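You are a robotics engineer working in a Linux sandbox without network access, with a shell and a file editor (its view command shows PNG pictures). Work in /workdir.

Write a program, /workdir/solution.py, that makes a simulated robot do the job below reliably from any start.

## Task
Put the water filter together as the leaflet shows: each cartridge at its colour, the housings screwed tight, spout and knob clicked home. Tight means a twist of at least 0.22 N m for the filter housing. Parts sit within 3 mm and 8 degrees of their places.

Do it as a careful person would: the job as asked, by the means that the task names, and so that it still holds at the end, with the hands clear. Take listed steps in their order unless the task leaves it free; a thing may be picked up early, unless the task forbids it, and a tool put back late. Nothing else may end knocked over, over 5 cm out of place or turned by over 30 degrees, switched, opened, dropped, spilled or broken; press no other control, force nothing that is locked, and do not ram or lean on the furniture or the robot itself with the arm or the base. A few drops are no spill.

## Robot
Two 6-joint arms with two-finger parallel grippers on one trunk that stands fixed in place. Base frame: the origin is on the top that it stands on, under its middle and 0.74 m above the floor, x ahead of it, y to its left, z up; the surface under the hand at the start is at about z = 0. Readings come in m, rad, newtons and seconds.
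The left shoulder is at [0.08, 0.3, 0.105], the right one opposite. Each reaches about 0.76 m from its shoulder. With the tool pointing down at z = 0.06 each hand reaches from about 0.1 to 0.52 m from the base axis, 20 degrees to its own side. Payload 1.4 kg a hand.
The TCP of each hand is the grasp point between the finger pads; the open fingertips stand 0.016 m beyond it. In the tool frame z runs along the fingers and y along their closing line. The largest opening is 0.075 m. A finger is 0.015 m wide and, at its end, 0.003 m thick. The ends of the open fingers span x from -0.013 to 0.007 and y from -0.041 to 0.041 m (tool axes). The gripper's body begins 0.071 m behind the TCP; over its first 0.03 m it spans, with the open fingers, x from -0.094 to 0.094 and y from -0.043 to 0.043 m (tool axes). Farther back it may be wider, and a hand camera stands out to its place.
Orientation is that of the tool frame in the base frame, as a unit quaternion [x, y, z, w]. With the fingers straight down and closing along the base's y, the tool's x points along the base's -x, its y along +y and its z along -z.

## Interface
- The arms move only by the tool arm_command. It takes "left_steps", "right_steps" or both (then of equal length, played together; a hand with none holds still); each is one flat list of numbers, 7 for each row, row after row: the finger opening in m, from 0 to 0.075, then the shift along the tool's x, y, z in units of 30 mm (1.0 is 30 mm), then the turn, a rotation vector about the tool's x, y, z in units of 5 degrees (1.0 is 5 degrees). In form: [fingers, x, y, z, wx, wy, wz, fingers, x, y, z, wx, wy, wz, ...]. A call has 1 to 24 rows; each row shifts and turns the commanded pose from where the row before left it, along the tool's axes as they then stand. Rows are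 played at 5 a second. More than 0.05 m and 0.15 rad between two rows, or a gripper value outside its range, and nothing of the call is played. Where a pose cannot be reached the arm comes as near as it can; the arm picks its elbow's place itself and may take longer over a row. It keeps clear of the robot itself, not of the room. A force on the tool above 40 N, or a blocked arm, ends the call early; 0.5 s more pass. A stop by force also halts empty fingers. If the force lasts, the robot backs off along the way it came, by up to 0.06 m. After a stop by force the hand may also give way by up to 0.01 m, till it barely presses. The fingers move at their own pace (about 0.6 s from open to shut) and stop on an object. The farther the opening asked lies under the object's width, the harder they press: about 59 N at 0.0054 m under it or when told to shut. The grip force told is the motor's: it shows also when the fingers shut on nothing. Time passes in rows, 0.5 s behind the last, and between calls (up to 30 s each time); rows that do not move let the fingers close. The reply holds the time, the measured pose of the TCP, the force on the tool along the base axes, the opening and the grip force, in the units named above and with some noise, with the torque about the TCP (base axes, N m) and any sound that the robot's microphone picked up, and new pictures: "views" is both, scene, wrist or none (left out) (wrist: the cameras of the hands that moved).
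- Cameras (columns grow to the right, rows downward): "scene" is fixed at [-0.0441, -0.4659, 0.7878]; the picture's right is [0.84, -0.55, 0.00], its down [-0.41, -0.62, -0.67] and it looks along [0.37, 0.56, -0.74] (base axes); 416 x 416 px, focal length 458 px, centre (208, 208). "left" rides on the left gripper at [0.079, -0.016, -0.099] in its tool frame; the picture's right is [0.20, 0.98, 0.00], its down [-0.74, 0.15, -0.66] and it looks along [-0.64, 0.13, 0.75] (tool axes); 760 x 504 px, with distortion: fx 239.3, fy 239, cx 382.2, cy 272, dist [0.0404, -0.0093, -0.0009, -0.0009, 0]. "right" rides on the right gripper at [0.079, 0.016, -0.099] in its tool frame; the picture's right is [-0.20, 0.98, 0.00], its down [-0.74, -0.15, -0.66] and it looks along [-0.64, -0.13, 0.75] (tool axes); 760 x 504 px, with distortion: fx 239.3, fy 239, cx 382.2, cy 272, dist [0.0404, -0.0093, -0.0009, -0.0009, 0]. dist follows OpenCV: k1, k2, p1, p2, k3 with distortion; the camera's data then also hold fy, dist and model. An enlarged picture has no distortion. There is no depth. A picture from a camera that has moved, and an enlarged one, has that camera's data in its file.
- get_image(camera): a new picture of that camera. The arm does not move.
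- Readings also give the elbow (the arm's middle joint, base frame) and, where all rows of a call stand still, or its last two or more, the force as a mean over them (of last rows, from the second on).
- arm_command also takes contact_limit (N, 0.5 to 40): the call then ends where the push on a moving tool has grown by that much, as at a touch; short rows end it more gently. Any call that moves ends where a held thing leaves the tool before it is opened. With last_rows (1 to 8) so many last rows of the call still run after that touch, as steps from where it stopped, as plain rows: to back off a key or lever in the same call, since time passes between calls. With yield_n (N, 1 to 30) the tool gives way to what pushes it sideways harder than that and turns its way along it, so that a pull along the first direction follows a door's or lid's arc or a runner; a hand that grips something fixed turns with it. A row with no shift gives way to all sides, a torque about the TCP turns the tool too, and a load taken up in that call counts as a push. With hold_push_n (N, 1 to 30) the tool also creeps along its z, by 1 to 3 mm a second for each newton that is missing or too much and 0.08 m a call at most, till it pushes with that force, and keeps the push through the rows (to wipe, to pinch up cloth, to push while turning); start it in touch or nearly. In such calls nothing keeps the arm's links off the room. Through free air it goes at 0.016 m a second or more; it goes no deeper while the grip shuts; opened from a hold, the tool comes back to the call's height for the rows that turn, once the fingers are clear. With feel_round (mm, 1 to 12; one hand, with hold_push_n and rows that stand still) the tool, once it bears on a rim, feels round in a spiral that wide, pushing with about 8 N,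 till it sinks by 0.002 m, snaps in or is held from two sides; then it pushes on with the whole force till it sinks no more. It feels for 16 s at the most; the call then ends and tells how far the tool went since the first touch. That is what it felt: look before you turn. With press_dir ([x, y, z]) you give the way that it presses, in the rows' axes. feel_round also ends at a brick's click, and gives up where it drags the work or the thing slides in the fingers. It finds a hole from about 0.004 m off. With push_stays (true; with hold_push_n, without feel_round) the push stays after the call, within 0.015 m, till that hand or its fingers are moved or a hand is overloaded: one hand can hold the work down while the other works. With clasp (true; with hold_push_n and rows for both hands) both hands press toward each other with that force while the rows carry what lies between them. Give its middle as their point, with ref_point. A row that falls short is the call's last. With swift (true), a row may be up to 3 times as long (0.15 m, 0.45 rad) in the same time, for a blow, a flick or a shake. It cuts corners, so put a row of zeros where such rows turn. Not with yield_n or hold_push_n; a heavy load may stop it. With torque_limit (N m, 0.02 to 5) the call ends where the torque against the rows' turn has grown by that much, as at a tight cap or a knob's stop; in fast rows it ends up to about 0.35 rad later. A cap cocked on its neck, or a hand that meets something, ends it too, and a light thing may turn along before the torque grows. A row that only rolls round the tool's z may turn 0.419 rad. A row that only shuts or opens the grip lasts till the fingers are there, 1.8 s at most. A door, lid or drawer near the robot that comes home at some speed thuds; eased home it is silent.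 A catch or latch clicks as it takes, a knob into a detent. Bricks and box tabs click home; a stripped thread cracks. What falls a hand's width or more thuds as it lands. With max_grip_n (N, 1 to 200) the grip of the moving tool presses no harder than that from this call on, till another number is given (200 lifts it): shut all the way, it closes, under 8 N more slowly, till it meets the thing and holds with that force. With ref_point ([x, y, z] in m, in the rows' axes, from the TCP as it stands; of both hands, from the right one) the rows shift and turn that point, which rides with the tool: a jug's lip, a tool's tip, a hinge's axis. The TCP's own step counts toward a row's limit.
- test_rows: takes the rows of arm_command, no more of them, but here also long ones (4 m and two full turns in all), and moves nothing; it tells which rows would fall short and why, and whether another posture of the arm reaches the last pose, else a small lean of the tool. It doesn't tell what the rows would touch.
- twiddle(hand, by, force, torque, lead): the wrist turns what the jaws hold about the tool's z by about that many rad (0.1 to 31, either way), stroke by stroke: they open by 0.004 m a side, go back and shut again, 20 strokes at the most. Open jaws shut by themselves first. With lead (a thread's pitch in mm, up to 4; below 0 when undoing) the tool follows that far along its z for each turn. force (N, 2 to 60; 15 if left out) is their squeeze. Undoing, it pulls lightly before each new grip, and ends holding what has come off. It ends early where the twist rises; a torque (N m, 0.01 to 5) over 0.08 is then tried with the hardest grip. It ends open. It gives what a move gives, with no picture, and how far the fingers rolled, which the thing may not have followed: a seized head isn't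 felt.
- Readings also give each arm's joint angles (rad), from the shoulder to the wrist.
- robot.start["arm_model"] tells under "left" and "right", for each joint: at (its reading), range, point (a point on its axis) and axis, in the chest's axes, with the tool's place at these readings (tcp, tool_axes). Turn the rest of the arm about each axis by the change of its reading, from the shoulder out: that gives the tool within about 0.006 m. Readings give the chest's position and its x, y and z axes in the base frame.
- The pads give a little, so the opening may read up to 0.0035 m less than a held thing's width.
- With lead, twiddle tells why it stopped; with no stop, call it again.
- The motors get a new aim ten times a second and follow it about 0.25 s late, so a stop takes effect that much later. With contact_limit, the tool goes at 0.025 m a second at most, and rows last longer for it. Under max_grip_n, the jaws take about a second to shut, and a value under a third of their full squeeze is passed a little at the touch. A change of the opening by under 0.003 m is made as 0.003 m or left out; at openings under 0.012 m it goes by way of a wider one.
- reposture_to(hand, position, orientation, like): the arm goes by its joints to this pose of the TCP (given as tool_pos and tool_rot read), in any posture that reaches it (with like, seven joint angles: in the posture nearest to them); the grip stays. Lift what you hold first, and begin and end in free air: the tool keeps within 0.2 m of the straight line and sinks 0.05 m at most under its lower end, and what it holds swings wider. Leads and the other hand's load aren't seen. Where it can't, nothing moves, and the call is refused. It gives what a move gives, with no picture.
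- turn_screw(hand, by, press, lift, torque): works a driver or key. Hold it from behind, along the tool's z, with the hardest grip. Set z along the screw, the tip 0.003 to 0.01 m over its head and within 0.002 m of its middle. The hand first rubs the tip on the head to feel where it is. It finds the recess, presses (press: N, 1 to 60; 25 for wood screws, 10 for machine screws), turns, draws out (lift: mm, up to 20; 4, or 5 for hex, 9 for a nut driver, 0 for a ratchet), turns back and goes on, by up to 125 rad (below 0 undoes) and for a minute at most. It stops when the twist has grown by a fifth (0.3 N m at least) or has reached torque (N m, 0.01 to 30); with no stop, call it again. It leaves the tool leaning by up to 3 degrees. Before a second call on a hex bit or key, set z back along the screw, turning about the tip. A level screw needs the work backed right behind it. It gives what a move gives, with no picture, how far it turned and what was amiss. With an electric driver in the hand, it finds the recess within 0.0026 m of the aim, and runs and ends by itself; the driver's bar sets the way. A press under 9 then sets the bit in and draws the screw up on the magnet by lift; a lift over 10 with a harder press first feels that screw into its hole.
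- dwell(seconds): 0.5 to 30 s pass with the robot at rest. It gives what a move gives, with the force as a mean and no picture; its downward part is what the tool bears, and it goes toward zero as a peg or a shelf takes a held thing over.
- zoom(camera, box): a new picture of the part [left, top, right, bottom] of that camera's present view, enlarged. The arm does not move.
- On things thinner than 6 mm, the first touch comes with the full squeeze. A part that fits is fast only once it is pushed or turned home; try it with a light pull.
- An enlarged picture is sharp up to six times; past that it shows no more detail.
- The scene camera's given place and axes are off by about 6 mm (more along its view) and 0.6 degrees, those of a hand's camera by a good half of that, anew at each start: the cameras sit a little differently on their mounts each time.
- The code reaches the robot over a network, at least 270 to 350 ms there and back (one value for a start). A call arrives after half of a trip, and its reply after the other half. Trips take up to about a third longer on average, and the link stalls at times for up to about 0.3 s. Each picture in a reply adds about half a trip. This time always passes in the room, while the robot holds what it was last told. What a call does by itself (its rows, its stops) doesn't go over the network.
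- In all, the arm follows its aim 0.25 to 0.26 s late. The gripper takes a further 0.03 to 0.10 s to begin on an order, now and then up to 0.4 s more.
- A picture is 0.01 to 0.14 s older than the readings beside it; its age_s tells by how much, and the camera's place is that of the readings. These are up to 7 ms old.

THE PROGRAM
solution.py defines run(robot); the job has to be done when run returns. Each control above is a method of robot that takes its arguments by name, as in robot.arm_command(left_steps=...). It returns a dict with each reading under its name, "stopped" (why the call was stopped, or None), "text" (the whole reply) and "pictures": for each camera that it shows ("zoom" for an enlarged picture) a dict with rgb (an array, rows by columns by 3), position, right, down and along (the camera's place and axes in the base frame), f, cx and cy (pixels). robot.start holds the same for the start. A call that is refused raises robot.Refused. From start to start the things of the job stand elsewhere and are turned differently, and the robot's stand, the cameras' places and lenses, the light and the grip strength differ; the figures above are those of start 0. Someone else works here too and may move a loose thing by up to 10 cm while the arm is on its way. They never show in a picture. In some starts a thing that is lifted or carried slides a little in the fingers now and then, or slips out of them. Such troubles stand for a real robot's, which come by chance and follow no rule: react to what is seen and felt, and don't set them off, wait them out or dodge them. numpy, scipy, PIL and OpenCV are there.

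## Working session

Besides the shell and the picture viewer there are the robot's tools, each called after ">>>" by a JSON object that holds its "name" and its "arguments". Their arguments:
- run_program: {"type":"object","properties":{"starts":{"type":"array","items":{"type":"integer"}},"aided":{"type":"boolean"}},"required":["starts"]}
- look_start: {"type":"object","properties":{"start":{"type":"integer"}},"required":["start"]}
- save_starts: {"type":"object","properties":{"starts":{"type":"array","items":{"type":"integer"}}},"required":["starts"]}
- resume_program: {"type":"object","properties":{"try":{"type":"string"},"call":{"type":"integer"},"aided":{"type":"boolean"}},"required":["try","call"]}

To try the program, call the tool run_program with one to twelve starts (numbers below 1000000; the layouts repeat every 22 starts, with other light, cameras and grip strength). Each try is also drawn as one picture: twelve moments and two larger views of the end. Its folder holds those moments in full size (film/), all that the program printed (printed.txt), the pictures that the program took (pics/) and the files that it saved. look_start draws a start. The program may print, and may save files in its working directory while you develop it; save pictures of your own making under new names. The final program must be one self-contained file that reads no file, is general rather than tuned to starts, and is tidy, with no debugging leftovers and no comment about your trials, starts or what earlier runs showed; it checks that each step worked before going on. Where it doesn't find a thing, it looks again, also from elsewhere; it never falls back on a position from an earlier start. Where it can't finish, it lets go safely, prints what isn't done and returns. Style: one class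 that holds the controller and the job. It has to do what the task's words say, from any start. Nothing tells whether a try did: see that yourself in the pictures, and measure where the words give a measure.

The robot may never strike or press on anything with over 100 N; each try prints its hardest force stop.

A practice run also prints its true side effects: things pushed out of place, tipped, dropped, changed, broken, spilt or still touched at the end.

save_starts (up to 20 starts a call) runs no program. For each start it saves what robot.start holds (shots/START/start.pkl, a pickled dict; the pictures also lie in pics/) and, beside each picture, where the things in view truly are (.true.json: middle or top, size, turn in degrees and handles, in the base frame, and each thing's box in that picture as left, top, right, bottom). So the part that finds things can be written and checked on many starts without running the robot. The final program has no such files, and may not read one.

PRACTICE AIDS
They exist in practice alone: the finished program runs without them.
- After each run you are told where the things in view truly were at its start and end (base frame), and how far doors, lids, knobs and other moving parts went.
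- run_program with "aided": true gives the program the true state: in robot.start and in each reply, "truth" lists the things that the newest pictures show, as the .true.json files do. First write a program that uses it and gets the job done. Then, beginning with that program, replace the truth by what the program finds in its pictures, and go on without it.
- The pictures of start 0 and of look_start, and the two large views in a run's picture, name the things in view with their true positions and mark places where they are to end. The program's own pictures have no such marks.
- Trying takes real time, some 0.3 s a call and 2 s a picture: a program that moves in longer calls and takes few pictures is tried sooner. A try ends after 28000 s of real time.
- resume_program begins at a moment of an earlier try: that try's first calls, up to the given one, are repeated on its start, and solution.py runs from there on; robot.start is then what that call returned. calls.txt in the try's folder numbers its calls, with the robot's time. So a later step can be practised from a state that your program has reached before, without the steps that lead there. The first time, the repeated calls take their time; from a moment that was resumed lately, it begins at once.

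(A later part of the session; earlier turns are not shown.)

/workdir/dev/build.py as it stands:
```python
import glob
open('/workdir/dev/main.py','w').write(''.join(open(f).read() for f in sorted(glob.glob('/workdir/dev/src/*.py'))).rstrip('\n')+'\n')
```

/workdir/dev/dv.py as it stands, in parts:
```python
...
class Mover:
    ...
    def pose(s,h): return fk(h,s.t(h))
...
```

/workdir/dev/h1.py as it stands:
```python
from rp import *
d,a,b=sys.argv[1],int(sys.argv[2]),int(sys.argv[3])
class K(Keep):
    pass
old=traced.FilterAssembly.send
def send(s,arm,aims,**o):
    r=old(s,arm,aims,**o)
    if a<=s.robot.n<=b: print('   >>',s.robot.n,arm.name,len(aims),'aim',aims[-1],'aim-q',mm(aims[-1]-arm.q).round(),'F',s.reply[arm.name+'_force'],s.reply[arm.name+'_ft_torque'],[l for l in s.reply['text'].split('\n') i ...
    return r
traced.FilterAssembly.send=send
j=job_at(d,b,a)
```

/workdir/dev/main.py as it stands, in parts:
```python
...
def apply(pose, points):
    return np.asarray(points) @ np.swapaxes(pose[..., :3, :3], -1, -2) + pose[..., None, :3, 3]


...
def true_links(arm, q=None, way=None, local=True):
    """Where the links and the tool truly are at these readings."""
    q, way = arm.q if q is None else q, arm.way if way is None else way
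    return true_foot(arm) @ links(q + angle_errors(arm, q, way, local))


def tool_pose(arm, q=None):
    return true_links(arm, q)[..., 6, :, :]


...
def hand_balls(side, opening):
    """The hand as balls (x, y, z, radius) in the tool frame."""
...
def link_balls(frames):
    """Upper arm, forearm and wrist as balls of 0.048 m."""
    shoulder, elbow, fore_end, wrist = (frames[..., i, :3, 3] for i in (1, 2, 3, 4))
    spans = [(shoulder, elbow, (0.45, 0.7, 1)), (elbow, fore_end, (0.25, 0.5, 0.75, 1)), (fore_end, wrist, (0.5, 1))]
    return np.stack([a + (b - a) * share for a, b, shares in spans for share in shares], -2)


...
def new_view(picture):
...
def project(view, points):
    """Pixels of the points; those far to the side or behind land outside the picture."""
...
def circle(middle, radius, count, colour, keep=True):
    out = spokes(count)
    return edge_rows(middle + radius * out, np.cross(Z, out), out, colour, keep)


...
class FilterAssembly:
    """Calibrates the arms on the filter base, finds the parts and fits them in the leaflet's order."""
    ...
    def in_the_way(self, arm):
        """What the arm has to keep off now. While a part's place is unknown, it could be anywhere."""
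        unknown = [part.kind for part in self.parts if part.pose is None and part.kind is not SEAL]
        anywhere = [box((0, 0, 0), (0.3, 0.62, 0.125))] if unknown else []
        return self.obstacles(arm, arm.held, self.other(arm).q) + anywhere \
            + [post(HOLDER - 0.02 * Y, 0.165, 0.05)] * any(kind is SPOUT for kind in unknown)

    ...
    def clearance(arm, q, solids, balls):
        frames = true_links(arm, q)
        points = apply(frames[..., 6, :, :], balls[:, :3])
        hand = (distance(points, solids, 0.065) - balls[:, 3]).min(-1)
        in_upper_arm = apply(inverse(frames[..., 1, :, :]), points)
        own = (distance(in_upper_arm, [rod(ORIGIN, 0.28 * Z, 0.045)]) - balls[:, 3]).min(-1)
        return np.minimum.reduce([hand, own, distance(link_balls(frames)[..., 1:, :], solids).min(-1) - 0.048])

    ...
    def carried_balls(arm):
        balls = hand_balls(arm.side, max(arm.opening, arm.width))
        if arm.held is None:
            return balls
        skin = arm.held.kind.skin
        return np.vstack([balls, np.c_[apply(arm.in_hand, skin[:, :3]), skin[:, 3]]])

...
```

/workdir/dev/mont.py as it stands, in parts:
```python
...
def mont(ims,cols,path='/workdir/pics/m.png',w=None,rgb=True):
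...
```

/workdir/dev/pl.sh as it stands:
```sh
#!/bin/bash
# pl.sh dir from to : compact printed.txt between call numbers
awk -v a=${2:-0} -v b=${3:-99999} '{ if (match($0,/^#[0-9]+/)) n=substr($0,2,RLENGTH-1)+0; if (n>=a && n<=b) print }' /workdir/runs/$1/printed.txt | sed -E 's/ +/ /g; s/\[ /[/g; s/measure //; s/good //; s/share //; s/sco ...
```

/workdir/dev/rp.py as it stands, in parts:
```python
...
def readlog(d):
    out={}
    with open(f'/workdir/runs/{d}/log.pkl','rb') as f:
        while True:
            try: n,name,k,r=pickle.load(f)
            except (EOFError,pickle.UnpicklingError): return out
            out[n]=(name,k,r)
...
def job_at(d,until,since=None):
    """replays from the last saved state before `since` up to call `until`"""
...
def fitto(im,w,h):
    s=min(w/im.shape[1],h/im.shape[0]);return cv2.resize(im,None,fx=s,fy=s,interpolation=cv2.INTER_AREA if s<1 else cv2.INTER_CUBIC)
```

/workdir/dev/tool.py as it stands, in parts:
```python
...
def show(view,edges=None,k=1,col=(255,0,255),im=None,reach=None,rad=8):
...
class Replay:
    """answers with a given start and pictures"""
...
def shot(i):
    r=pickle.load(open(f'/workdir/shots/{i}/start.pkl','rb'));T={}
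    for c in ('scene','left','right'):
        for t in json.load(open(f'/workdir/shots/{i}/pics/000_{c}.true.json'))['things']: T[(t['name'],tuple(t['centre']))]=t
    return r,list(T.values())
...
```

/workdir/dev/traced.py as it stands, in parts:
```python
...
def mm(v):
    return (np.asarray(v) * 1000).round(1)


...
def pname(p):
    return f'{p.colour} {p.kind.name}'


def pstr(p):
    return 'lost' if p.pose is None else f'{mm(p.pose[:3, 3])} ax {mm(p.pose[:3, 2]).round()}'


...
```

```bash
cd /workdir/dev; cat > h2.py <<'EOF'
from rp import *
d,a,b=sys.argv[1],int(sys.argv[2]),int(sys.argv[3])
old=traced.FilterAssembly.play
def play(s,arm,path,touching=False):
    if a<=s.robot.n<=b:
        c=s.clearance(arm,path,s.in_the_way(arm),s.carried_balls(arm))
        print('   >> slack',mm(arm.slack).ravel())
        for q,g in zip(path,c):
            p=tool_pose(arm,q)@(arm.in_hand if arm.held else np.eye(4));print('   >>',s.robot.n,q.round(2),mm(p[:3,3]).round(),p[:3,2].round(2),mm(g))
    return old(s,arm,path,touching)
traced.FilterAssembly.play=play
j=job_at(d,b+2,a)
for p in j.parts: print('>>',pname(p),pstr(p))
EOF
python h2.py 031_start0 477 478 | grep ">>" | sed -E 's/ +/ /g; s/\[ /[/g'; python h1.py 031_start0 470 480 | grep ">>" | sed -E 's/ +/ /g; s/\[ /[/g'
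```

```text
 >> slack [-3.7 -8.8 -9.6 -4.8 -5.5 -7. 1.9 11.7 6.7 8.6 4.4 4.9]
 >> 478 [0.68 0.05 0.62 1.17 -0.42 -1.07] [-2. -409. 63.] [-0.2 0.98 0.01] -88.7
 >> 478 [0.69 0.04 0.6 1.15 -0.41 -1.06] [3. -402. 65.] [-0.2 0.98 0.04] -86.8
 >> 478 [0.7 0.03 0.59 1.13 -0.41 -1.05] [7. -394. 67.] [-0.2 0.98 0.06] -84.6
 >> 478 [0.71 0.01 0.58 1.12 -0.41 -1.04] [12. -387. 70.] [-0.21 0.97 0.09] -82.0
 >> 478 [0.72 -0. 0.57 1.1 -0.4 -1.02] [16. -379. 72.] [-0.21 0.97 0.11] -78.9
 >> 478 [0.73 -0.02 0.55 1.08 -0.4 -1.01] [20. -372. 75.] [-0.21 0.97 0.14] -75.5
 >> 478 [0.74 -0.03 0.54 1.06 -0.4 -1. ] [25. -364. 79.] [-0.22 0.96 0.17] -71.8
 >> 478 [0.75 -0.05 0.53 1.05 -0.39 -0.99] [29. -355. 83.] [-0.23 0.95 0.2 ] -68.1
 >> 478 [0.76 -0.05 0.52 1.04 -0.39 -0.99] [31. -352. 84.] [-0.23 0.95 0.21] -66.5
 >> 478 [0.76 -0.05 0.52 1.03 -0.39 -0.98] [31. -348. 83.] [-0.22 0.95 0.22] -67.4
 >> 478 [0.77 -0.06 0.51 1.01 -0.37 -0.94] [32. -339. 81.] [-0.21 0.94 0.27] -69.4
 >> 478 [0.77 -0.06 0.5 0.98 -0.35 -0.91] [32. -329. 79.] [-0.19 0.93 0.32] -70.9
 >> 478 [0.78 -0.07 0.49 0.95 -0.33 -0.87] [33. -318. 78.] [-0.18 0.92 0.36] -72.1
 >> 478 [0.79 -0.07 0.49 0.93 -0.31 -0.84] [34. -308. 77.] [-0.17 0.9 0.41] -72.8
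 >> 478 [0.8 -0.07 0.48 0.9 -0.29 -0.8 ] [34. -297. 76.] [-0.15 0.88 0.45] -73.1
 >> 478 [0.81 -0.08 0.47 0.88 -0.27 -0.77] [34. -286. 75.] [-0.14 0.85 0.5 ] -72.9
 >> 478 [0.81 -0.08 0.46 0.85 -0.25 -0.73] [35. -274. 75.] [-0.14 0.83 0.54] -72.1
 >> 478 [0.82 -0.08 0.45 0.83 -0.23 -0.7 ] [35. -262. 76.] [-0.13 0.8 0.59] -70.9
 >> 478 [0.83 -0.09 0.45 0.8 -0.21 -0.66] [35. -250. 77.] [-0.12 0.77 0.63] -69.1
 >> 478 [0.84 -0.09 0.44 0.77 -0.19 -0.63] [35. -237. 78.] [-0.11 0.73 0.67] -66.7
 >> 478 [0.85 -0.09 0.43 0.75 -0.17 -0.59] [35. -225. 80.] [-0.11 0.7 0.71] -63.8
 >> 478 [0.85 -0.1 0.42 0.72 -0.16 -0.56] [34. -212. 82.] [-0.1 0.66 0.75] -60.3
 >> 478 [0.86 -0.1 0.41 0.7 -0.14 -0.52] [34. -199. 85.] [-0.1 0.62 0.78] -56.2
 >> 478 [0.87 -0.11 0.4 0.67 -0.12 -0.49] [33. -186. 89.] [-0.09 0.57 0.81] -51.4
 >> 478 [0.88 -0.11 0.4 0.65 -0.1 -0.45] [32. -173. 93.] [-0.09 0.53 0.85] -46.1
 >> 478 [0.88 -0.11 0.39 0.62 -0.08 -0.42] [30. -160. 98.] [-0.08 0.48 0.87] -40.2
 >> 478 [0.89 -0.12 0.38 0.59 -0.06 -0.38] [28. -147. 103.] [-0.08 0.43 0.9 ] -33.7
 >> 478 [0.9 -0.12 0.37 0.57 -0.04 -0.35] [26. -134. 109.] [-0.07 0.38 0.92] -26.6
 >> 478 [0.91 -0.12 0.36 0.54 -0.02 -0.31] [24. -121. 115.] [-0.06 0.33 0.94] -18.9
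 >> 478 [0.92 -0.13 0.36 0.52 -0. -0.28] [21. -108. 122.] [-0.05 0.28 0.96] -10.7
 >> 478 [0.92 -0.13 0.35 0.49 0.02 -0.24] [18. -96. 129.] [-0.05 0.23 0.97] -1.9
 >> 478 [0.93 -0.14 0.34 0.47 0.04 -0.21] [15. -84. 137.] [-0.04 0.18 0.98] -0.1
 >> 478 [0.94 -0.14 0.33 0.44 0.06 -0.17] [11. -72. 146.] [-0.03 0.12 0.99] -8.6
 >> 478 [0.95 -0.14 0.32 0.42 0.07 -0.14] [7. -60. 155.] [-0.02 0.07 1. ] 1.7
 >> 478 [0.96 -0.15 0.32 0.39 0.09 -0.1 ] [2. -48. 164.] [-0.01 0.02 1. ] 13.1
 >> 478 [0.96 -0.15 0.31 0.38 0.1 -0.09] [0. -44. 168.] [-0. -0. 1.] 19.0
>> chrome spout [149.8 -159.6 10.1] ax [16. -60. 998.]
>> teal knob lost
>> blue housing [-0. 120.1 48.7] ax [-3. -2. 1000.]
>> blue housing [-0. 38. 49.] ax [-5. -1. 1000.]
>> blue housing [4.7 -69.4 144.1] ax [12. 109. 994.]
>> red cartridge [-1.1 -43.7 61. ] ax [-1. 1. 1000.]
>> yellow cartridge [-0.9 120.1 61. ] ax [1. -0. 1000.]
>> black cartridge [-0.4 38.4 61.3] ax [-1. 1. 1000.]
>> black seal [-0.1 -43.6 47. ] ax [-4. 3. 1000.]
>> black seal [-0.1 38.3 46.8] ax [-5. 4. 1000.]
>> black seal [-0.8 119.3 46.5] ax [-2. 13. 1000.]
 >> 471 right 5 aim [0.7179 0.0888 0.6262 1.1451 -0.4118 -1.0331] aim-q [-10. -7. 6. -9. -6. -16.] F [0.9, 2.9, 0.6] [-0.01, 0.02, -0.05] []
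 >> 472 right 6 aim [0.6791 0.1269 0.6954 1.0424 -0.4214 -1.0775] aim-q [-6. 7. 4. -7. -11. -6.] F [-0.7, 1.1, 0.8] [0.03, 0.05, -0.01] []
 >> 473 right 2 aim [0.6791 0.1055 0.6797 1.0424 -0.4214 -1.0658] aim-q [-3. -11. -8. -5. -10. 4.] F [-0.8, -0.1, -2.1] [0.02, 0.04, 0.0] []
 >> 474 right 2 aim [0.686 0.1049 0.6808 1.0553 -0.4213 -1.0676] aim-q [-1. -6. -6. 6. -6. 2.] F [0.4, -0.1, -0.5] [0.05, 0.02, 0.01] []
 >> 475 right 2 aim [0.6799 0.1269 0.6896 1.0514 -0.4208 -1.0716] aim-q [-5. 12. 2. 1. -6. -3.] F [-1.1, -0.9, 0.7] [0.02, 0.01, 0.04] []
 >> 476 right 6 aim [0.6801 0.1267 0.6897 1.0514 -0.4207 -1.0714] aim-q [-4. 5. 2. 1. -4. -4.] F [-0.6, 0.9, -0.5] [-0.01, 0.01, -0.03] []
 >> 477 right 7 aim [0.6777 0.0526 0.6088 1.1868 -0.4225 -1.0655] aim-q [-3. -8. -14. 14. -6. 5.] F [-0.7, -0.2, -2.6] [0.05, -0.04, -0.01] []
 >> 480 right 37 aim [0.9605 -0.1564 0.3026 0.3743 0.1054 -0.086 ] aim-q [17. -19. -27. -75. 48. 42.] F [2.1, -4.9, -3.1] [-0.26, -0.03, 0.08] []
```

```bash
cd /workdir/dev; ./pl.sh 031_start2 40 9999 | grep -v "look\|stroke\|lower\|twist\|shut" | grep -v "^ [a-z]* [a-z]* n1 .*[0-9]$" | cut -c1-150
```

```text
#40 112s prepared; station [220.2 80.3 -0. ] ['yellow', 'black', 'red']
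 chrome spout [150.2 -159.5 10.6] ax [8. -67. 998.] vote inf 
 teal knob [200.9 -94. 10. ] ax [0. -0. 1000.] vote 1.0 
 blue housing [60.1 -270.4 10. ] ax [-0. -0. 1000.] vote 2.49 
 blue housing [-14.5 -186.8 36.8] ax [-852. -524. -0.] vote 1.79 
 blue housing [-81.1 -378.2 36.8] ax [789. 615. -0.] vote 0.2 
 red cartridge [20.4 346.1 10. ] ax [-0. 0. 1000.] vote inf 
 yellow cartridge [-76.4 253.2 10. ] ax [0. 0. 1000.] vote inf 
 black cartridge [124.8 290.9 10. ] ax [-0. 0. 1000.] vote inf 
 black seal [134.9 10.9 19. ] ax [-0. -0. 1000.] vote inf 
 black seal [134.8 102.6 19. ] ax [0. 0. 1000.] vote inf 
 black seal [135. 194.7 19. ] ax [-0. 0. 1000.] vote inf 
#40 112s === step 0 black seal try 1
#40 112s take black seal [134.8 102.6 19. ] ax [0. 0. 1000.] left tilt 0 at [-25. -1. 14.5]
#60 183s === step 0 black seal try 2
#69 196s === step 0 black seal try 3
#69 196s === step 1 black seal try 1
#69 196s take black seal [134.9 10.9 19. ] ax [-0. -0. 1000.] left tilt 0 at [-25. -1. 14.5]
#89 233s === step 1 black seal try 2
#100 249s === step 1 black seal try 3
#100 249s === step 2 black seal try 1
#100 249s take black seal [135. 194.7 19. ] ax [-0. 0. 1000.] left tilt 0 at [-25. -1. 14.5]
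#126 294s === step 2 black seal try 2
#133 306s === step 2 black seal try 3
#133 306s === step 3 yellow cartridge try 1
#133 306s take yellow cartridge [-76.4 253.2 10. ] ax [0. 0. 1000.] left tilt 0 at [0.5 0.9 48. ]
#152 345s press 2.5 [0.3 119.2 63.1] ax [-1. 5. 1000.] [-1.9, 0.4, -1.1] 
#156 350s === step 3 yellow cartridge try 2
#156 350s === step 4 black cartridge try 1
#156 350s take black cartridge [124.8 290.9 10. ] ax [-0. 0. 1000.] left tilt 15 at [0.2 0. 79.2]
#182 397s press 2.5 [-0.2 39.5 61.8] ax [-4. 0. 1000.] [-0.1, -0.7, 1.3] 
#186 403s === step 4 black cartridge try 2
#186 403s === step 5 red cartridge try 1
#186 403s take red cartridge [20.4 346.1 10. ] ax [-0. 0. 1000.] left tilt 15 at [0.2 0.1 79.2]
#212 450s press 2.5 [-1.7 -44.1 60. ] ax [4. -4. 1000.] [0.9, -0.3, 2.5] 
#216 456s === step 5 red cartridge try 2
#216 456s === step 6 blue housing try 1
#216 456s take blue housing [-14.5 -186.8 36.8] ax [-852. -524. -0.] right tilt -60 at [-2.2 0. 75.1]
#230 497s set down at [156. -402. 0.] [0. 0. 1.]
#238 509s press 2.5 [154. -403.5 -4.2] ax [14. 16. 1000.] [-1.5, 1.8, 3.5] 
#241 514s === step 6 blue housing try 2
#241 514s take blue housing [60.1 -270.4 10. ] ax [-0. -0. 1000.] left tilt 45 at [-0.4 0.6 102.1]
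#287 594s press 2.5 [-1.2 119.7 57. ] ax [11. -6. 1000.] [2.8, -0.7, 3.7] 
#291 599s === step 6 blue housing try 3
#291 599s screw left tilt 12 x 120
#359 770s === step 6 blue housing try 4
#359 770s === step 7 blue housing try 1
#366 787s take blue housing [-82.7 -379.9 38.1] ax [788. 616. 2.] right tilt 60 at [-1.2 0. 76.9]
 #367 the right forearm leant on something, up to 8 N
 #369 the right forearm leant on something, up to 19 N
 #370 the right forearm leant on something, up to 24 N
Setback: the fingers met something on their way to the housing.
 #371 the right forearm leant on something, up to 24 N
#371 803s === step 7 blue housing try 2
 #372 the right forearm leant on something, up to 10 N
#377 815s take blue housing [-83.3 -380.7 40. ] ax [786. 618. -7.] right tilt 60 at [-1.2 0. 76.9]
 #378 the right forearm leant on something, up to 13 N
 #380 the right forearm leant on something, up to 20 N
 #381 the right forearm leant on something, up to 25 N
Setback: the fingers met something on their way to the housing.
 #382 the right forearm leant on something, up to 24 N
#382 830s === step 7 blue housing try 3
 #383 the right forearm leant on something, up to 12 N
#388 845s take blue housing [-82.4 -379.8 36.2] ax [784. 621. 14.] right tilt 60 at [-1.2 0. 76.9]
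 #389 the right forearm leant on something, up to 13 N
 #391 the right forearm leant on something, up to 20 N
 #392 the right forearm leant on something, up to 26 N
Setback: the fingers met something on their way to the housing.
 #393 the right forearm leant on something, up to 25 N
#393 861s === step 7 blue housing try 4
 #394 the right forearm leant on something, up to 12 N
#399 872s take blue housing [-81.3 -376. 35.2] ax [797. 604. 12.] right tilt 60 at [-1.2 0. 76.9]
 #400 the right forearm leant on something, up to 11 N
 #402 the right forearm leant on something, up to 21 N
 #403 the right forearm leant on something, up to 26 N
Setback: the fingers met something on their way to the housing.
 #404 the right forearm leant on something, up to 26 N
#404 887s === step 7 blue housing try 5
 #405 the right forearm leant on something, up to 14 N
#410 899s take blue housing [-81.8 -379. 36.6] ax [785. 619. 7.] right tilt 60 at [-1.2 0. 76.9]
 #411 the right forearm leant on something, up to 12 N
 #413 the right forearm leant on something, up to 18 N
 #414 the right forearm leant on something, up to 22 N
Setback: the fingers met something on their way to the housing.
 #415 the right forearm leant on something, up to 22 N
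#415 912s === step 7 blue housing try 6
 #416 the right forearm leant on something, up to 5 N
#422 934s take blue housing [-82.7 -378.2 37.4] ax [794. 607. -4.] right tilt 60 at [-1.2 0. 76.9]
#465 1004s press 2.5 [-1.2 39. 61.5] ax [9. -6. 1000.] [-0.4, -0.3, 5.0] 
#469 1010s === step 7 blue housing try 7
#469 1010s screw left tilt 12 x 120
Setback: stopped on the way.
#471 1019s === step 7 blue housing try 8
#471 1019s screw left tilt 12 x 120
#546 1197s === step 7 blue housing try 9
#546 1197s === step 8 blue housing try 1
#546 1197s take blue housing [156. -402. 0.] ax [0. 0. 1000.] right tilt 30 at [-0.1 0.1 77.2]
Setback: the housing is not seen between the fingers.
#582 1271s === step 8 blue housing try 2
#602 1305s press 2.5 [-1.1 -45.7 58. ] ax [4. 2. 1000.] [0.1, -0.2, 4.7] 
#606 1310s === step 8 blue housing try 3
#606 1310s screw left tilt 12 x 120
 #662 stopped in row 15 (left hand): the held thing left the tool; the commanded pose is now the measured one stopped in row 15 (left hand): the held 
#687 1510s === step 8 blue housing try 4
#687 1510s === step 9 teal knob try 1
#687 1510s take teal knob [200.9 -94. 10. ] ax [0. -0. 1000.] right tilt -15 at [1.5 -2.6 20.5]
#709 1557s press 2.5 [-27.5 -115.2 48.8] ax [7. 8. 1000.] [1.0, 0.5, 6.4] 
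#710 1559s press 7 [-27.8 -115.7 47.3] ax [7. 8. 1000.] [1.3, 1.8, 10.7] 
 #711 heard: snap
#711 1560s press 12 [-28.7 -116.1 46.1] ax [10. 11. 1000.] [-0.3, 0.8, 15.8] CLICK
#712 1562s press 16 [-28.8 -116.6 45.4] ax [11. 12. 1000.] [0.4, 0.2, 22.2] CLICK
#716 1568s === step 9 teal knob try 2
#716 1568s === step 10 chrome spout try 1
#716 1568s take chrome spout [150.2 -159.5 10.6] ax [8. -67. 998.] right tilt 20 at [-0.3 0. 102.2]
Setback: the fingers met something on their way to the spout.
#722 1587s === step 10 chrome spout try 2
#722 1587s take chrome spout [148.2 -157.3 11.2] ax [-2. -63. 998.] right tilt 20 at [-0.3 0. 102.2]
Setback: the fingers met something on their way to the spout.
#727 1596s === step 10 chrome spout try 3
#727 1596s take chrome spout [151.2 -151.8 11.3] ax [6. -60. 998.] right tilt 20 at [-0.3 0. 102.2]
Setback: the fingers missed the spout.
#738 1613s === step 10 chrome spout try 4
#738 1613s take chrome spout [154.4 -146.4 11.4] ax [20. -64. 998.] right tilt 20 at [-0.3 0. 102.2]
#740 1615s LOST chrome spout [154.4 -146.4 11.4] ax [20. -64. 998.]
Setback: the spout is not where it was.
#740 1615s === step 10 chrome spout try 5
 chrome spout n2 33 0.33 0.67/1.20 UNSOUND [150.9 -156.7 10.4] ax [-82. -8. 997.] moved [-0.8 -0. 0.3] ERR [-0.9 38.6 -2.2] tilt 4.7/4
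 chrome spout n3 74 0.35 1.04/1.80 UNSOUND [149.3 -165.2 9.4] ax [-26. 124. 992.] moved [-0.1 -0.4 -1. ] ERR [9.2 47.2 -5.2] tilt 7.3/4
 chrome spout n4 104 0.57 2.26/2.40 [151.1 -161. 8.6] ax [-72. -46. 996.] moved [0.2 -1.9 -1.5] ERR [-1.2 -0.4 -4.7] tilt 4.9/4
#748 1638s take chrome spout [151.1 -161. 8.6] ax [-72. -46. 996.] right tilt 20 at [-0.3 0. 102.2]
Setback: the fingers met something on their way to the spout.
#753 1652s === step 10 chrome spout try 6
#753 1652s take chrome spout [155.5 -159.1 8.9] ax [-67. -49. 996.] right tilt 20 at [-0.3 0. 102.2]
#777 1689s press 2.5 [18.8 -139. 60.4] ax [-2. -5. 1000.] [-1.8, -2.1, 2.6] CLICK
#785 1701s press 2.5 [20.9 -140.4 60.4] ax [-8. -6. 1000.] [-2.3, -2.6, 3.7] CLICK
#793 1712s press 2.5 [20.5 -136.2 46.9] ax [-2. 0. 1000.] [-0.6, 1.1, 3.1] CLICK
#794 1713s press 7 [19.1 -137.7 45.3] ax [5. 5. 1000.] [0.8, 2.1, 12.7] 
#795 1714s press 12 [19.1 -137.3 44.5] ax [-1. -1. 1000.] [-1.8, -0.9, 14.2] 
#796 1716s press 16 [18.6 -137.8 43.8] ax [1. 0. 1000.] [-0.6, 0.6, 19.6] 
#797 1717s press 19 [17.4 -138.9 41.6] ax [5. 5. 1000.] [-0.1, -0.9, 22.3] 
 #798 heard: snap
#798 1718s press 22 [15.8 -139.7 38.5] ax [15. 12. 1000.] [-1.0, 1.1, 24.3] CLICK
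#799 1720s press 25 [15.9 -139.5 37.1] ax [10. 7. 1000.] [-1.5, 0.1, 27.7] CLICK
#803 1726s === step 10 chrome spout try 7
Setback: stopped on the way.
The filter is put together.
#805 1736s end; cpu 136
```

```bash
cd /workdir/dev; ./pl.sh 031_start5 40 900 | grep -v "look\|stroke\|lower\|twist\|shut\|stops so far" | grep -v "^ [a-z]* [a-z]* n1 .*[0-9]$" | cut -c1-150 | tail -n +14 | head -120
```

```text
 red cartridge n15 465 0.69 5.23/9.29 [34.9 346.5 9.5] ax [-7. -5. 1000.] moved [0.5 -5.5 -0.5] ERR [-0.4 -0.7 -0.5] tilt 0.5/0
 red cartridge n15 5 0.08 -0.06/0.06 UNSOUND [-213. 84. 17.] ax [90. 996. 1.] moved [2. 0.6 -0.1] ERR [-204. -79.2 -37.9] tilt 89.9/0
 red cartridge n15 37 0.04 -11.56/11.35 UNSOUND [3.3 123.9 60.2] ax [-46. -35. 998.] moved [1.2 2.4 -1.4] ERR [6.2 -85.6 50.1] tilt 3.3/0
 yellow cartridge n15 553 0.92 9.50/9.95 [-5.3 207.7 9.4] ax [-0. -4. 1000.] moved [-0.7 -2.3 -0.6] ERR [-0.3 -0.4 -0.6] tilt 0.2/0
 yellow cartridge n15 74 0.17 2.68/9.38 UNSOUND [-13.9 154.3 30.3] ax [161. 987. 22.] moved [-2.1 -6.9 4.1] ERR [-1.7 -9.3 -23.7] tilt 88.7/0
 yellow cartridge n15 40 0.05 -10.81/11.82 UNSOUND [3.1 128.2 59.6] ax [-45. -77. 996.] moved [1.1 4.7 -2.1] ERR [6.1 -83.3 49.4] tilt 5.1/0
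 black cartridge n15 515 0.90 6.61/7.91 [49.9 275.1 9.6] ax [-6. -10. 1000.] moved [-1.6 -4. -0.4] ERR [-0.3 -0.3 -0.4] tilt 0.7/0
 black cartridge n15 99 0.19 0.93/7.33 UNSOUND [50. 212.5 23.3] ax [6. 999. 49.] moved [-1. 0.3 -1.7] ERR [0.3 -17.5 -29.5] tilt 87.2/0
 black cartridge n15 124 0.15 -10.54/12.33 UNSOUND [5.3 123. 59.1] ax [-44. -36. 998.] moved [3.3 1.4 -2.5] ERR [8.3 -86.6 49. ] tilt 3.3/0
 black seal n15 700 0.76 4.56/6.92 [134.6 10.7 18. ] ax [-11. -5. 1000.] moved [0.6 0.7 -1. ] ERR [-0.4 -0.3 -1. ] tilt 0.7/0
 black seal n15 115 0.33 -3.97/5.87 UNSOUND [2.4 122.9 48.1] ax [-48. -57. 997.] moved [2.3 2.8 2.6] ERR [-132.7 19.8 29.1] tilt 4.3/0
 black seal n15 591 0.73 2.92/4.99 [134.6 102.4 17.9] ax [-11. -14. 1000.] moved [0.5 -0.6 -1.1] ERR [-0.5 -0.6 -1.1] tilt 1.0/0
 black seal n15 115 0.33 -3.97/5.87 UNSOUND [2.4 122.9 48.1] ax [-48. -57. 997.] moved [2.3 2.8 2.6] ERR [-132.7 19.8 29.1] tilt 4.3/0
 black seal n15 498 0.70 2.13/3.01 [134.6 194.3 17.7] ax [-11. -30. 1000.] moved [0.6 -1.8 -1.3] ERR [-0.4 -0.8 -1.3] tilt 1.8/0
 black seal n15 115 0.33 -3.97/5.87 UNSOUND [2.4 122.9 48.1] ax [-48. -57. 997.] moved [2.3 2.8 2.6] ERR [-132.7 19.8 29.1] tilt 4.3/0
#43 128s prepared; station [224.3 195.4 -0. ] ['yellow', 'black', 'red']
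 chrome spout [150.1 -159.3 10.7] ax [-1. -67. 998.] vote inf ERR [-0.1 -0.4 -1.9] tilt 3.8/4
 teal knob [214.3 -126.5 10. ] ax [0. 0. 1000.] vote 1.0 ERR [-0.7 0.5 -0. ] tilt 0.0/0
 blue housing [59.8 -270. 10. ] ax [0. 0. 1000.] vote 1.76 ERR [-0.2 0. 0. ] tilt 0.0/0
 blue housing [-35.2 -224.8 10. ] ax [-0. -0. 1000.] vote 1.22 ERR [-0.2 0.2 0. ] tilt 0.0/0
 blue housing [-23.9 -336.7 36.8] ax [-861. 508. -0.] vote 0.69 ERR [-0.1 -0.3 -0.2] tilt 90.0/90
 red cartridge [34.6 346.3 10. ] ax [0. -0. 1000.] vote inf ERR [-0.4 -0.7 0. ] tilt 0.0/0
 yellow cartridge [-5.3 207.6 10. ] ax [0. -0. 1000.] vote inf ERR [-0.3 -0.4 0. ] tilt 0.0/0
 black cartridge [49.7 274.7 10. ] ax [-0. -0. 1000.] vote inf ERR [-0.3 -0.3 0. ] tilt 0.0/0
 black seal [134.6 10.7 19. ] ax [-0. -0. 1000.] vote inf ERR [-0.4 -0.3 -0. ] tilt 0.0/0
 black seal [134.5 102.4 19. ] ax [0. -0. 1000.] vote inf ERR [-0.5 -0.6 -0. ] tilt 0.0/0
 black seal [134.6 194.2 19. ] ax [-0. -0. 1000.] vote inf ERR [-0.4 -0.8 -0. ] tilt 0.0/0
#43 128s === step 0 black seal try 1
#43 128s take black seal [134.5 102.4 19. ] ax [0. -0. 1000.] left tilt 0 at [25. -1. 14.5]
#71 208s === step 0 black seal try 2
#80 222s === step 0 black seal try 3
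#80 222s === step 1 black seal try 1
#80 222s take black seal [134.6 10.7 19. ] ax [-0. -0. 1000.] left tilt 0 at [-25. -1. 14.5]
#107 272s === step 1 black seal try 2
#117 288s === step 1 black seal try 3
#117 288s === step 2 black seal try 1
#117 288s take black seal [134.6 194.2 19. ] ax [-0. -0. 1000.] left tilt 0 at [25. 1. 14.5]
#141 337s === step 2 black seal try 2
#152 354s === step 2 black seal try 3
#152 354s === step 3 yellow cartridge try 1
#152 354s take yellow cartridge [-5.3 207.6 10. ] ax [0. -0. 1000.] left tilt 15 at [0.1 0.1 48.2]
#168 388s press 2.5 [-1.6 120.5 61.7] ax [6. -2. 1000.] [0.4, -0.6, 0.9] 
#172 394s === step 3 yellow cartridge try 2
#172 394s === step 4 black cartridge try 1
#172 394s take black cartridge [49.7 274.7 10. ] ax [-0. -0. 1000.] left tilt 15 at [0.2 0.1 48.2]
#196 440s press 2.5 [-0.9 39.5 62.7] ax [4. -4. 1000.] [0.9, -1.0, 3.3] 
#200 446s === step 4 black cartridge try 2
#200 446s === step 5 red cartridge try 1
#200 446s take red cartridge [34.6 346.3 10. ] ax [0. -0. 1000.] left tilt 15 at [0.1 0.1 48.2]
#222 490s press 2.5 [-1.2 -42.2 61.1] ax [5. -9. 1000.] [0.2, 0.7, 0.2] 
#226 496s === step 5 red cartridge try 2
#226 496s === step 6 blue housing try 1
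#226 496s take blue housing [-35.2 -224.8 10. ] ax [-0. -0. 1000.] left tilt 45 at [-0.2 0.7 77.1]
#265 564s press 2.5 [-3.6 120.6 56.8] ax [18. -3. 1000.] [1.1, -0.5, 1.7] 
#269 570s === step 6 blue housing try 2
#269 570s screw left tilt 18 x 105
#333 733s === step 6 blue housing try 3
#333 733s === step 7 blue housing try 1
#333 733s take blue housing [59.8 -270. 10. ] ax [0. 0. 1000.] left tilt 45 at [-0.4 0.6 77.1]
#375 802s press 2.5 [-3.2 39.4 57.4] ax [12. -9. 1000.] [1.8, 0.7, 3.5] 
#379 808s === step 7 blue housing try 2
#379 808s screw left tilt 12 x 105
 #440 stopped in row 16 (left hand): the held thing left the tool; the commanded pose is now the measured one stopped in row 16 (left hand): the held 
 #449 stopped in row 15 (left hand): the held thing left the tool; the commanded pose is now the measured one stopped in row 15 (left hand): the held 
#470 1032s === step 7 blue housing try 3
#470 1032s === step 8 blue housing try 1
#474 1046s take blue housing [-24.6 -335. 37. ] ax [-862. 506. 8.] right tilt 75 at [-1.7 0. 57.5]
#514 1125s press 2.5 [-0.4 -45.6 58. ] ax [-4. 10. 1000.] [-1.4, -5.0, 4.0] 
#518 1130s === step 8 blue housing try 2
#518 1130s screw left tilt 12 x 120
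#596 1331s === step 8 blue housing try 3
#596 1331s === step 9 teal knob try 1
#596 1331s take teal knob [214.3 -126.5 10. ] ax [0. 0. 1000.] left tilt 0 at [0.3 1. 21. ]
#618 1380s press 2.5 [-26.7 -113.8 54.1] ax [2. 0. 1000.] [0.4, 0.1, 2.7] 
#619 1381s press 7 [-26.7 -114.5 53.3] ax [1. 3. 1000.] [-1.9, 2.6, 7.5] 
#620 1383s press 12 [-26.6 -115.1 52.7] ax [5. 3. 1000.] [-0.6, 1.6, 12.9] 
#621 1384s press 16 [-26.5 -115.3 52.2] ax [5. 3. 1000.] [-1.1, 1.9, 17.0] 
#622 1385s press 19 [-27. -115.6 52.1] ax [7. 4. 1000.] [0.4, 0.4, 20.2] 
#623 1387s press 22 [-26.7 -115.5 51.7] ax [7. 4. 1000.] [0.5, 1.3, 23.5] 
#624 1388s press 25 [-27. -115.5 51.2] ax [8. 2. 1000.] [-1.1, 1.8, 26.4] 
 #625 heard: snap
#625 1389s press 28 [-27.8 -113.7 47.8] ax [13. -6. 1000.] [-0.5, 0.9, 28.0] CLICK
#626 1391s press 31 [-28.7 -112.3 46.2] ax [16. -12. 1000.] [1.0, -0.2, 30.9] CLICK
#630 1398s === step 9 teal knob try 2
#630 1398s take teal knob [-25.9 -114.4 45.3] ax [-2. 0. 1000.] left tilt 0 at [0.3 1. 21. ]
#659 1440s press 2.5 [-24.5 -116.7 44.8] ax [0. 8. 1000.] [0.4, -1.3, 6.5] CLICK
#660 1442s press 7 [-25.6 -116.9 44.4] ax [0. 8. 1000.] [0.7, -0.7, 11.5] 
#661 1443s press 12 [-25.6 -117. 44. ] ax [0. 8. 1000.] [0.9, 0.2, 16.4] 
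#662 1444s press 16 [-25.4 -117.3 43.8] ax [2. 8. 1000.] [0.5, 0.2, 20.5] 
#663 1446s press 19 [-25.5 -117.4 43.5] ax [2. 8. 1000.] [0.6, 0.5, 23.5] 
#664 1447s press 22 [-26. -117.4 43.1] ax [3. 9. 1000.] [0.9, -0.3, 26.3] 
#665 1448s press 25 [-26.8 -116.1 41.4] ax [8. 5. 1000.] [0.2, -0.2, 28.1] 
#666 1449s press 28 [-27.3 -115.9 39.5] ax [11. -2. 1000.] [2.5, -1.8, 32.6] 
#667 1451s press 31 [-27.2 -116. 39.1] ax [10. 1. 1000.] [2.4, -2.3, 36.6] 
 #668 stopped in row 2 (left hand): the force on the tool passed its limit at 40 N (the readings are from after the stop); the commanded pose is now t
#668 1452s press 34 [-25.7 -116.6 44.7] ax [-0. 11. 1000.] [0.4, 0.6, 5.6] 
#672 1458s === step 9 teal knob try 3
#672 1458s take teal knob [-25.7 -114.8 46.2] ax [-2. 1. 1000.] left tilt 0 at [0.3 1. 21. ]
#700 1500s press 2.5 [-24.8 -117. 44.9] ax [3. 2. 1000.] [2.5, -1.9, 8.8] 
#701 1501s press 7 [-25.1 -117.3 44.4] ax [2. 5. 1000.] [1.0, -0.9, 14.0] 
#702 1503s press 12 [-25.1 -117.7 44. ] ax [2. 4. 1000.] [0.8, -1.0, 16.8] 
#703 1504s press 16 [-25.7 -117.7 43.8] ax [2. 4. 1000.] [1.7, -2.0, 21.1] 
#704 1505s press 19 [-25.9 -117.6 43.4] ax [5. 3. 1000.] [0.9, -1.2, 24.6] 
#705 1507s press 22 [-26.7 -116.3 42.1] ax [9. 1. 1000.] [0.8, -0.3, 26.6] 
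#706 1508s press 25 [-27. -116.5 41.3] ax [9. 1. 1000.] [1.5, -2.1, 30.4] 
#707 1509s press 28 [-27.6 -116.2 39.3] ax [13. -4. 1000.] [0.6, -3.0, 32.5] 
#708 1510s press 31 [-27.6 -116.4 38.9] ax [8. 3. 1000.] [1.6, -2.5, 36.9] 
 #709 stopped in row 2 (left hand): the force on the tool passed its limit at 42 N (the readings are from after the stop); the commanded pose is now t
#709 1512s press 34 [-26.1 -116.8 44.8] ax [-0. 13. 1000.] [-0.9, 0.4, 5.4] 
#713 1517s === step 9 teal knob try 4
#713 1517s take teal knob [-25.4 -114.8 46. ] ax [-2. 0. 1000.] left tilt 0 at [0.3 1. 21. ]
#740 1558s press 2.5 [-24.5 -119.4 43.9] ax [0. 6. 1000.] [4.1, -3.8, 9.2] 
#741 1560s press 7 [-24.9 -119.7 43.4] ax [-2. 11. 1000.] [3.6, -4.0, 17.1] 
#742 1561s press 12 [-24.5 -119.6 43.1] ax [-4. 15. 1000.] [2.7, -3.6, 19.6] 
#743 1562s press 16 [-25.2 -119.3 42.5] ax [-2. 14. 1000.] [2.5, -2.8, 22.8] 
#744 1564s press 19 [-26. -118.5 41.8] ax [-1. 11. 1000.] [1.7, -1.6, 25.8] 
#745 1565s press 22 [-26.3 -118.6 41.5] ax [-1. 11. 1000.] [2.6, -2.7, 28.3] 
#746 1566s press 25 [-26.4 -118.7 39.6] ax [-0. 8. 1000.] [2.2, -1.2, 31.3] 
#747 1568s press 28 [-26.5 -118.3 38.5] ax [3. 6. 1000.] [2.6, -2.6, 34.1] 
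#748 1569s press 31 [-26.6 -118.5 38.2] ax [3. 6. 1000.] [1.6, -1.2, 36.7] 
```

```bash
cd /workdir/dev; cat coll1.txt coll2.txt; python h1.py 031_start2 366 371 | grep ">>" | sed -E 's/ +/ /g; s/\[ /[/g'; python h1.py 031_start2 469 471 | grep ">>" | sed -E 's/ +/ /g; s/\[ /[/g';  python h1.py 031_start2 803 805 | grep ">>" | sed -E 's/ +/ /g; s/\[ /[/g'; ls /workdir/runs/031_start2/film
```

```text
 >> 367 right 21 aim [0.544 0.2679 0.3328 1.4305 -0.0321 -0.0874] aim-q [17. 47. 28. 17. -4. 13.] F [0.1, -0.8, 6.3] [0.06, -0.01, 0.0] ['the right forearm leant on something, up to 8 N']
 >> 369 right 6 aim [0.5542 0.2871 0.442 1.3252 -0.0141 -0.0732] aim-q [23. 80. 74. 65. 3. 8.] F [1.0, -3.9, 10.0] [0.18, -0.24, 0.05] ['the right forearm leant on something, up to 19 N']
 >> 370 right 12 aim [0.5493 0.2849 0.5299 1.238 -0.0301 -0.0907] aim-q [20. 103. 96. 120. -3. -2.] F [1.3, -2.8, 12.8] [0.32, -0.51, -0.03] ['the right forearm leant on something, up to 24 N']
 >> 371 right 10 aim [0.5592 0.2999 0.3027 1.4458 -0.0116 -0.0692] aim-q [14. 53. 30. 50. 3. 6.] F [-2.9, -3.2, 5.5] [0.12, -0.2, 0.03] ['the right forearm leant on something, up to 24 N']
 >> 471 right 31 aim [-0.704 -0.5128 -0.2601 1.3055 -0.0073 0.0055] aim-q [-69. -13. -17. 18. 49. -9.] F [1.0, -0.1, -0.9] [0.0, -0.04, 0.03] []
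 >> 805 right 32 aim [-0.7052 -0.5148 -0.2411 1.3058 -0.0051 0.0062] aim-q [-86. -2. 7. 0. 66. -10.] F [0.1, 1.3, 1.7] [0.03, 0.03, 0.05] []
00_0s.png
01_51s.png
02_97s.png
03_186s.png
04_290s.png
05_403s.png
06_623s.png
07_821s.png
08_1015s.png
09_1253s.png
10_1466s.png
11_1737s.png
```

```bash
cd /workdir/dev; cat > h3.py <<'EOF'
from rp import *
from PIL import Image
ims=[np.array(Image.open(f'/workdir/runs/031_start2/film/{n}.png').convert('RGB')) for n in ('00_0s','07_821s','08_1015s','11_1737s')]
print([i.shape for i in ims])
mont([fitto(i,640,640) for i in ims],2)
EOF
python h3.py; cat mont.py
```

```text
[(400, 640, 3), (400, 640, 3), (400, 640, 3), (400, 640, 3)]
import cv2,numpy as np
def mont(ims,cols,path='/workdir/pics/m.png',w=None,rgb=True):
    ims=[np.ascontiguousarray(i) for i in ims]
    if w: ims=[cv2.resize(i,(w,int(round(i.shape[0]*w/i.shape[1]))),interpolation=cv2.INTER_AREA if w<i.shape[1] else cv2.INTER_CUBIC) for i in ims]
    H=max(i.shape[0] for i in ims);W=max(i.shape[1] for i in ims)
    rows=(len(ims)+cols-1)//cols
    o=np.zeros((rows*H,cols*W,3),np.uint8)
    for k,i in enumerate(ims):
        if i.ndim==2: i=np.dstack([i]*3)
        o[k//cols*H:k//cols*H+i.shape[0],k%cols*W:k%cols*W+i.shape[1]]=i
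    cv2.imwrite(path,o[...,::-1] if rgb else o)
```

View /workdir/pics/m.png

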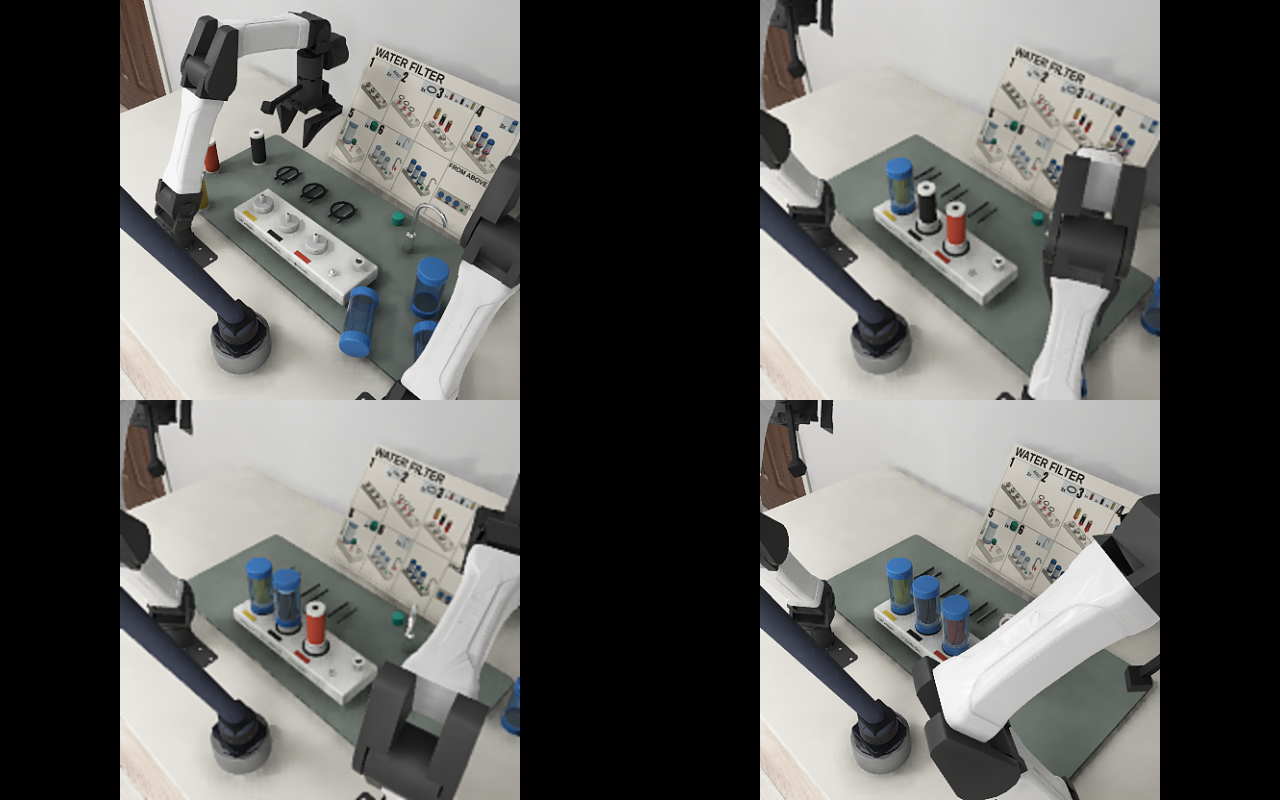

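```bash
cd /workdir/dev; cat > h3.py <<'EOF'
from rp import *
for d in ('031_start0','031_start2','031_start5','031_start9'):
    log=readlog(d);seen=set()
    for n,(nm,k,r) in log.items():
        if 'right_joint angles' in r:
            q=np.array(r['right_joint angles'])
            if q[0]<-.4 and tuple(q.round(1)) not in seen: seen.add(tuple(q.round(1)));print(d,n,q,r['right_elbow'])
r,T=shot(2) if False else tool.shot(2)
j=FilterAssembly(tool.Replay(r));v=new_view(r['pictures']['scene']);k=3
im=show(v,None,k)
for a in j.arms:
    fr=true_links(a);P=link_balls(fr);ex=apply(fr[3],np.array([(0.074,0,0.06)]))
    for p,rad,c in [(p,.048,(255,0,0)) for p in P]+[(p,.036,(0,200,0)) for p in ex]+[(apply(fr[6],b[None,:3])[0],b[3],(255,200,0)) for b in hand_balls(a.side,.075)]:
        px=(project(v,p)+.5)*k;cv2.circle(im,tuple(px.astype(int)),max(1,int(rad*458*k/((p-v.pose[:3,3])@v.pose[:3,2]))),c,1)
mont([im],1)
EOF
python h3.py
```

```text
031_start0 5 [-0.686 -0.504  0.     1.333  1.299  1.602  0.009] [-0.023, -0.232, 0.336]
031_start0 393 [-0.723 -0.503  0.     1.306  1.304  1.546 -0.01 ] [-0.02, -0.2289, 0.336]
031_start0 466 [-0.609 -0.218  0.     2.215  0.932  0.698 -1.134] [0.0299, -0.279, 0.3628]
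031_start0 517 [-0.487 -0.091  0.     1.682  1.21   1.185  0.585] [0.057, -0.2982, 0.368]
031_start2 5 [-0.7   -0.508  0.     1.33   1.299  1.574 -0.01 ] [-0.023, -0.2302, 0.3361]
031_start2 229 [-0.607  0.19   0.     2.197  0.799  0.522  1.426] [0.117, -0.3401, 0.364]
031_start2 231 [-0.599  0.229  0.     2.234  0.709  0.51   1.422] [0.126, -0.345, 0.362]
031_start2 238 [-0.6    0.25   0.     2.251  0.67   0.522  1.421] [0.1299, -0.3479, 0.361]
031_start2 241 [-0.752  0.278  0.     2.108  1.021  0.553  1.148] [0.127, -0.3631, 0.3589]
031_start2 242 [-0.716 -0.122  0.     1.696  1.162  1.087  0.565] [0.0512, -0.2921, 0.3671]
031_start2 363 [-0.648 -0.534  0.     2.316  1.33   0.857 -1.466] [-0.031, -0.2307, 0.332]
031_start2 365 [-0.73  -0.337  0.     2.098  1.41   1.18  -1.038] [0.01, -0.2549, 0.3539]
031_start2 376 [-0.836 -0.342  0.     2.124  1.396  1.222 -0.749] [0.014, -0.2491, 0.3541]
031_start2 383 [-0.695 -0.394  0.     2.201  1.319  1.04  -1.283] [-0.003, -0.248, 0.349]
031_start2 387 [-1.04  -0.272  0.     2.258  1.386  0.958 -1.332] [0.0338, -0.2559, 0.359]
031_start2 394 [-0.501 -0.476  0.     2.117  1.4    1.169 -1.223] [-0.0292, -0.251, 0.34]
031_start2 396 [-0.466 -0.845  0.     2.238  1.314  0.956 -1.302] [-0.0988, -0.2202, 0.28]
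031_start2 407 [-0.583 -0.344  0.     2.14   1.403  1.131 -1.227] [0.0021, -0.262, 0.3541]
031_start2 409 [-0.644 -0.609  0.     2.203  1.429  1.082 -0.969] [-0.045, -0.2211, 0.3221]
031_start2 421 [-0.552 -0.131  0.     2.211  1.361  1.105 -1.016] [0.0481, -0.2922, 0.3671]
031_start2 471 [-0.635 -0.501  0.     1.328  1.286  1.627  0.016] [-0.0259, -0.2369, 0.337]
031_start5 5 [-0.503 -0.504  0.     1.337  1.295  1.58   0.002] [-0.034, -0.2479, 0.3359]
031_start9 5 [-0.703 -0.511  0.     1.332  1.297  1.58   0.   ] [-0.0231, -0.229, 0.335]
```

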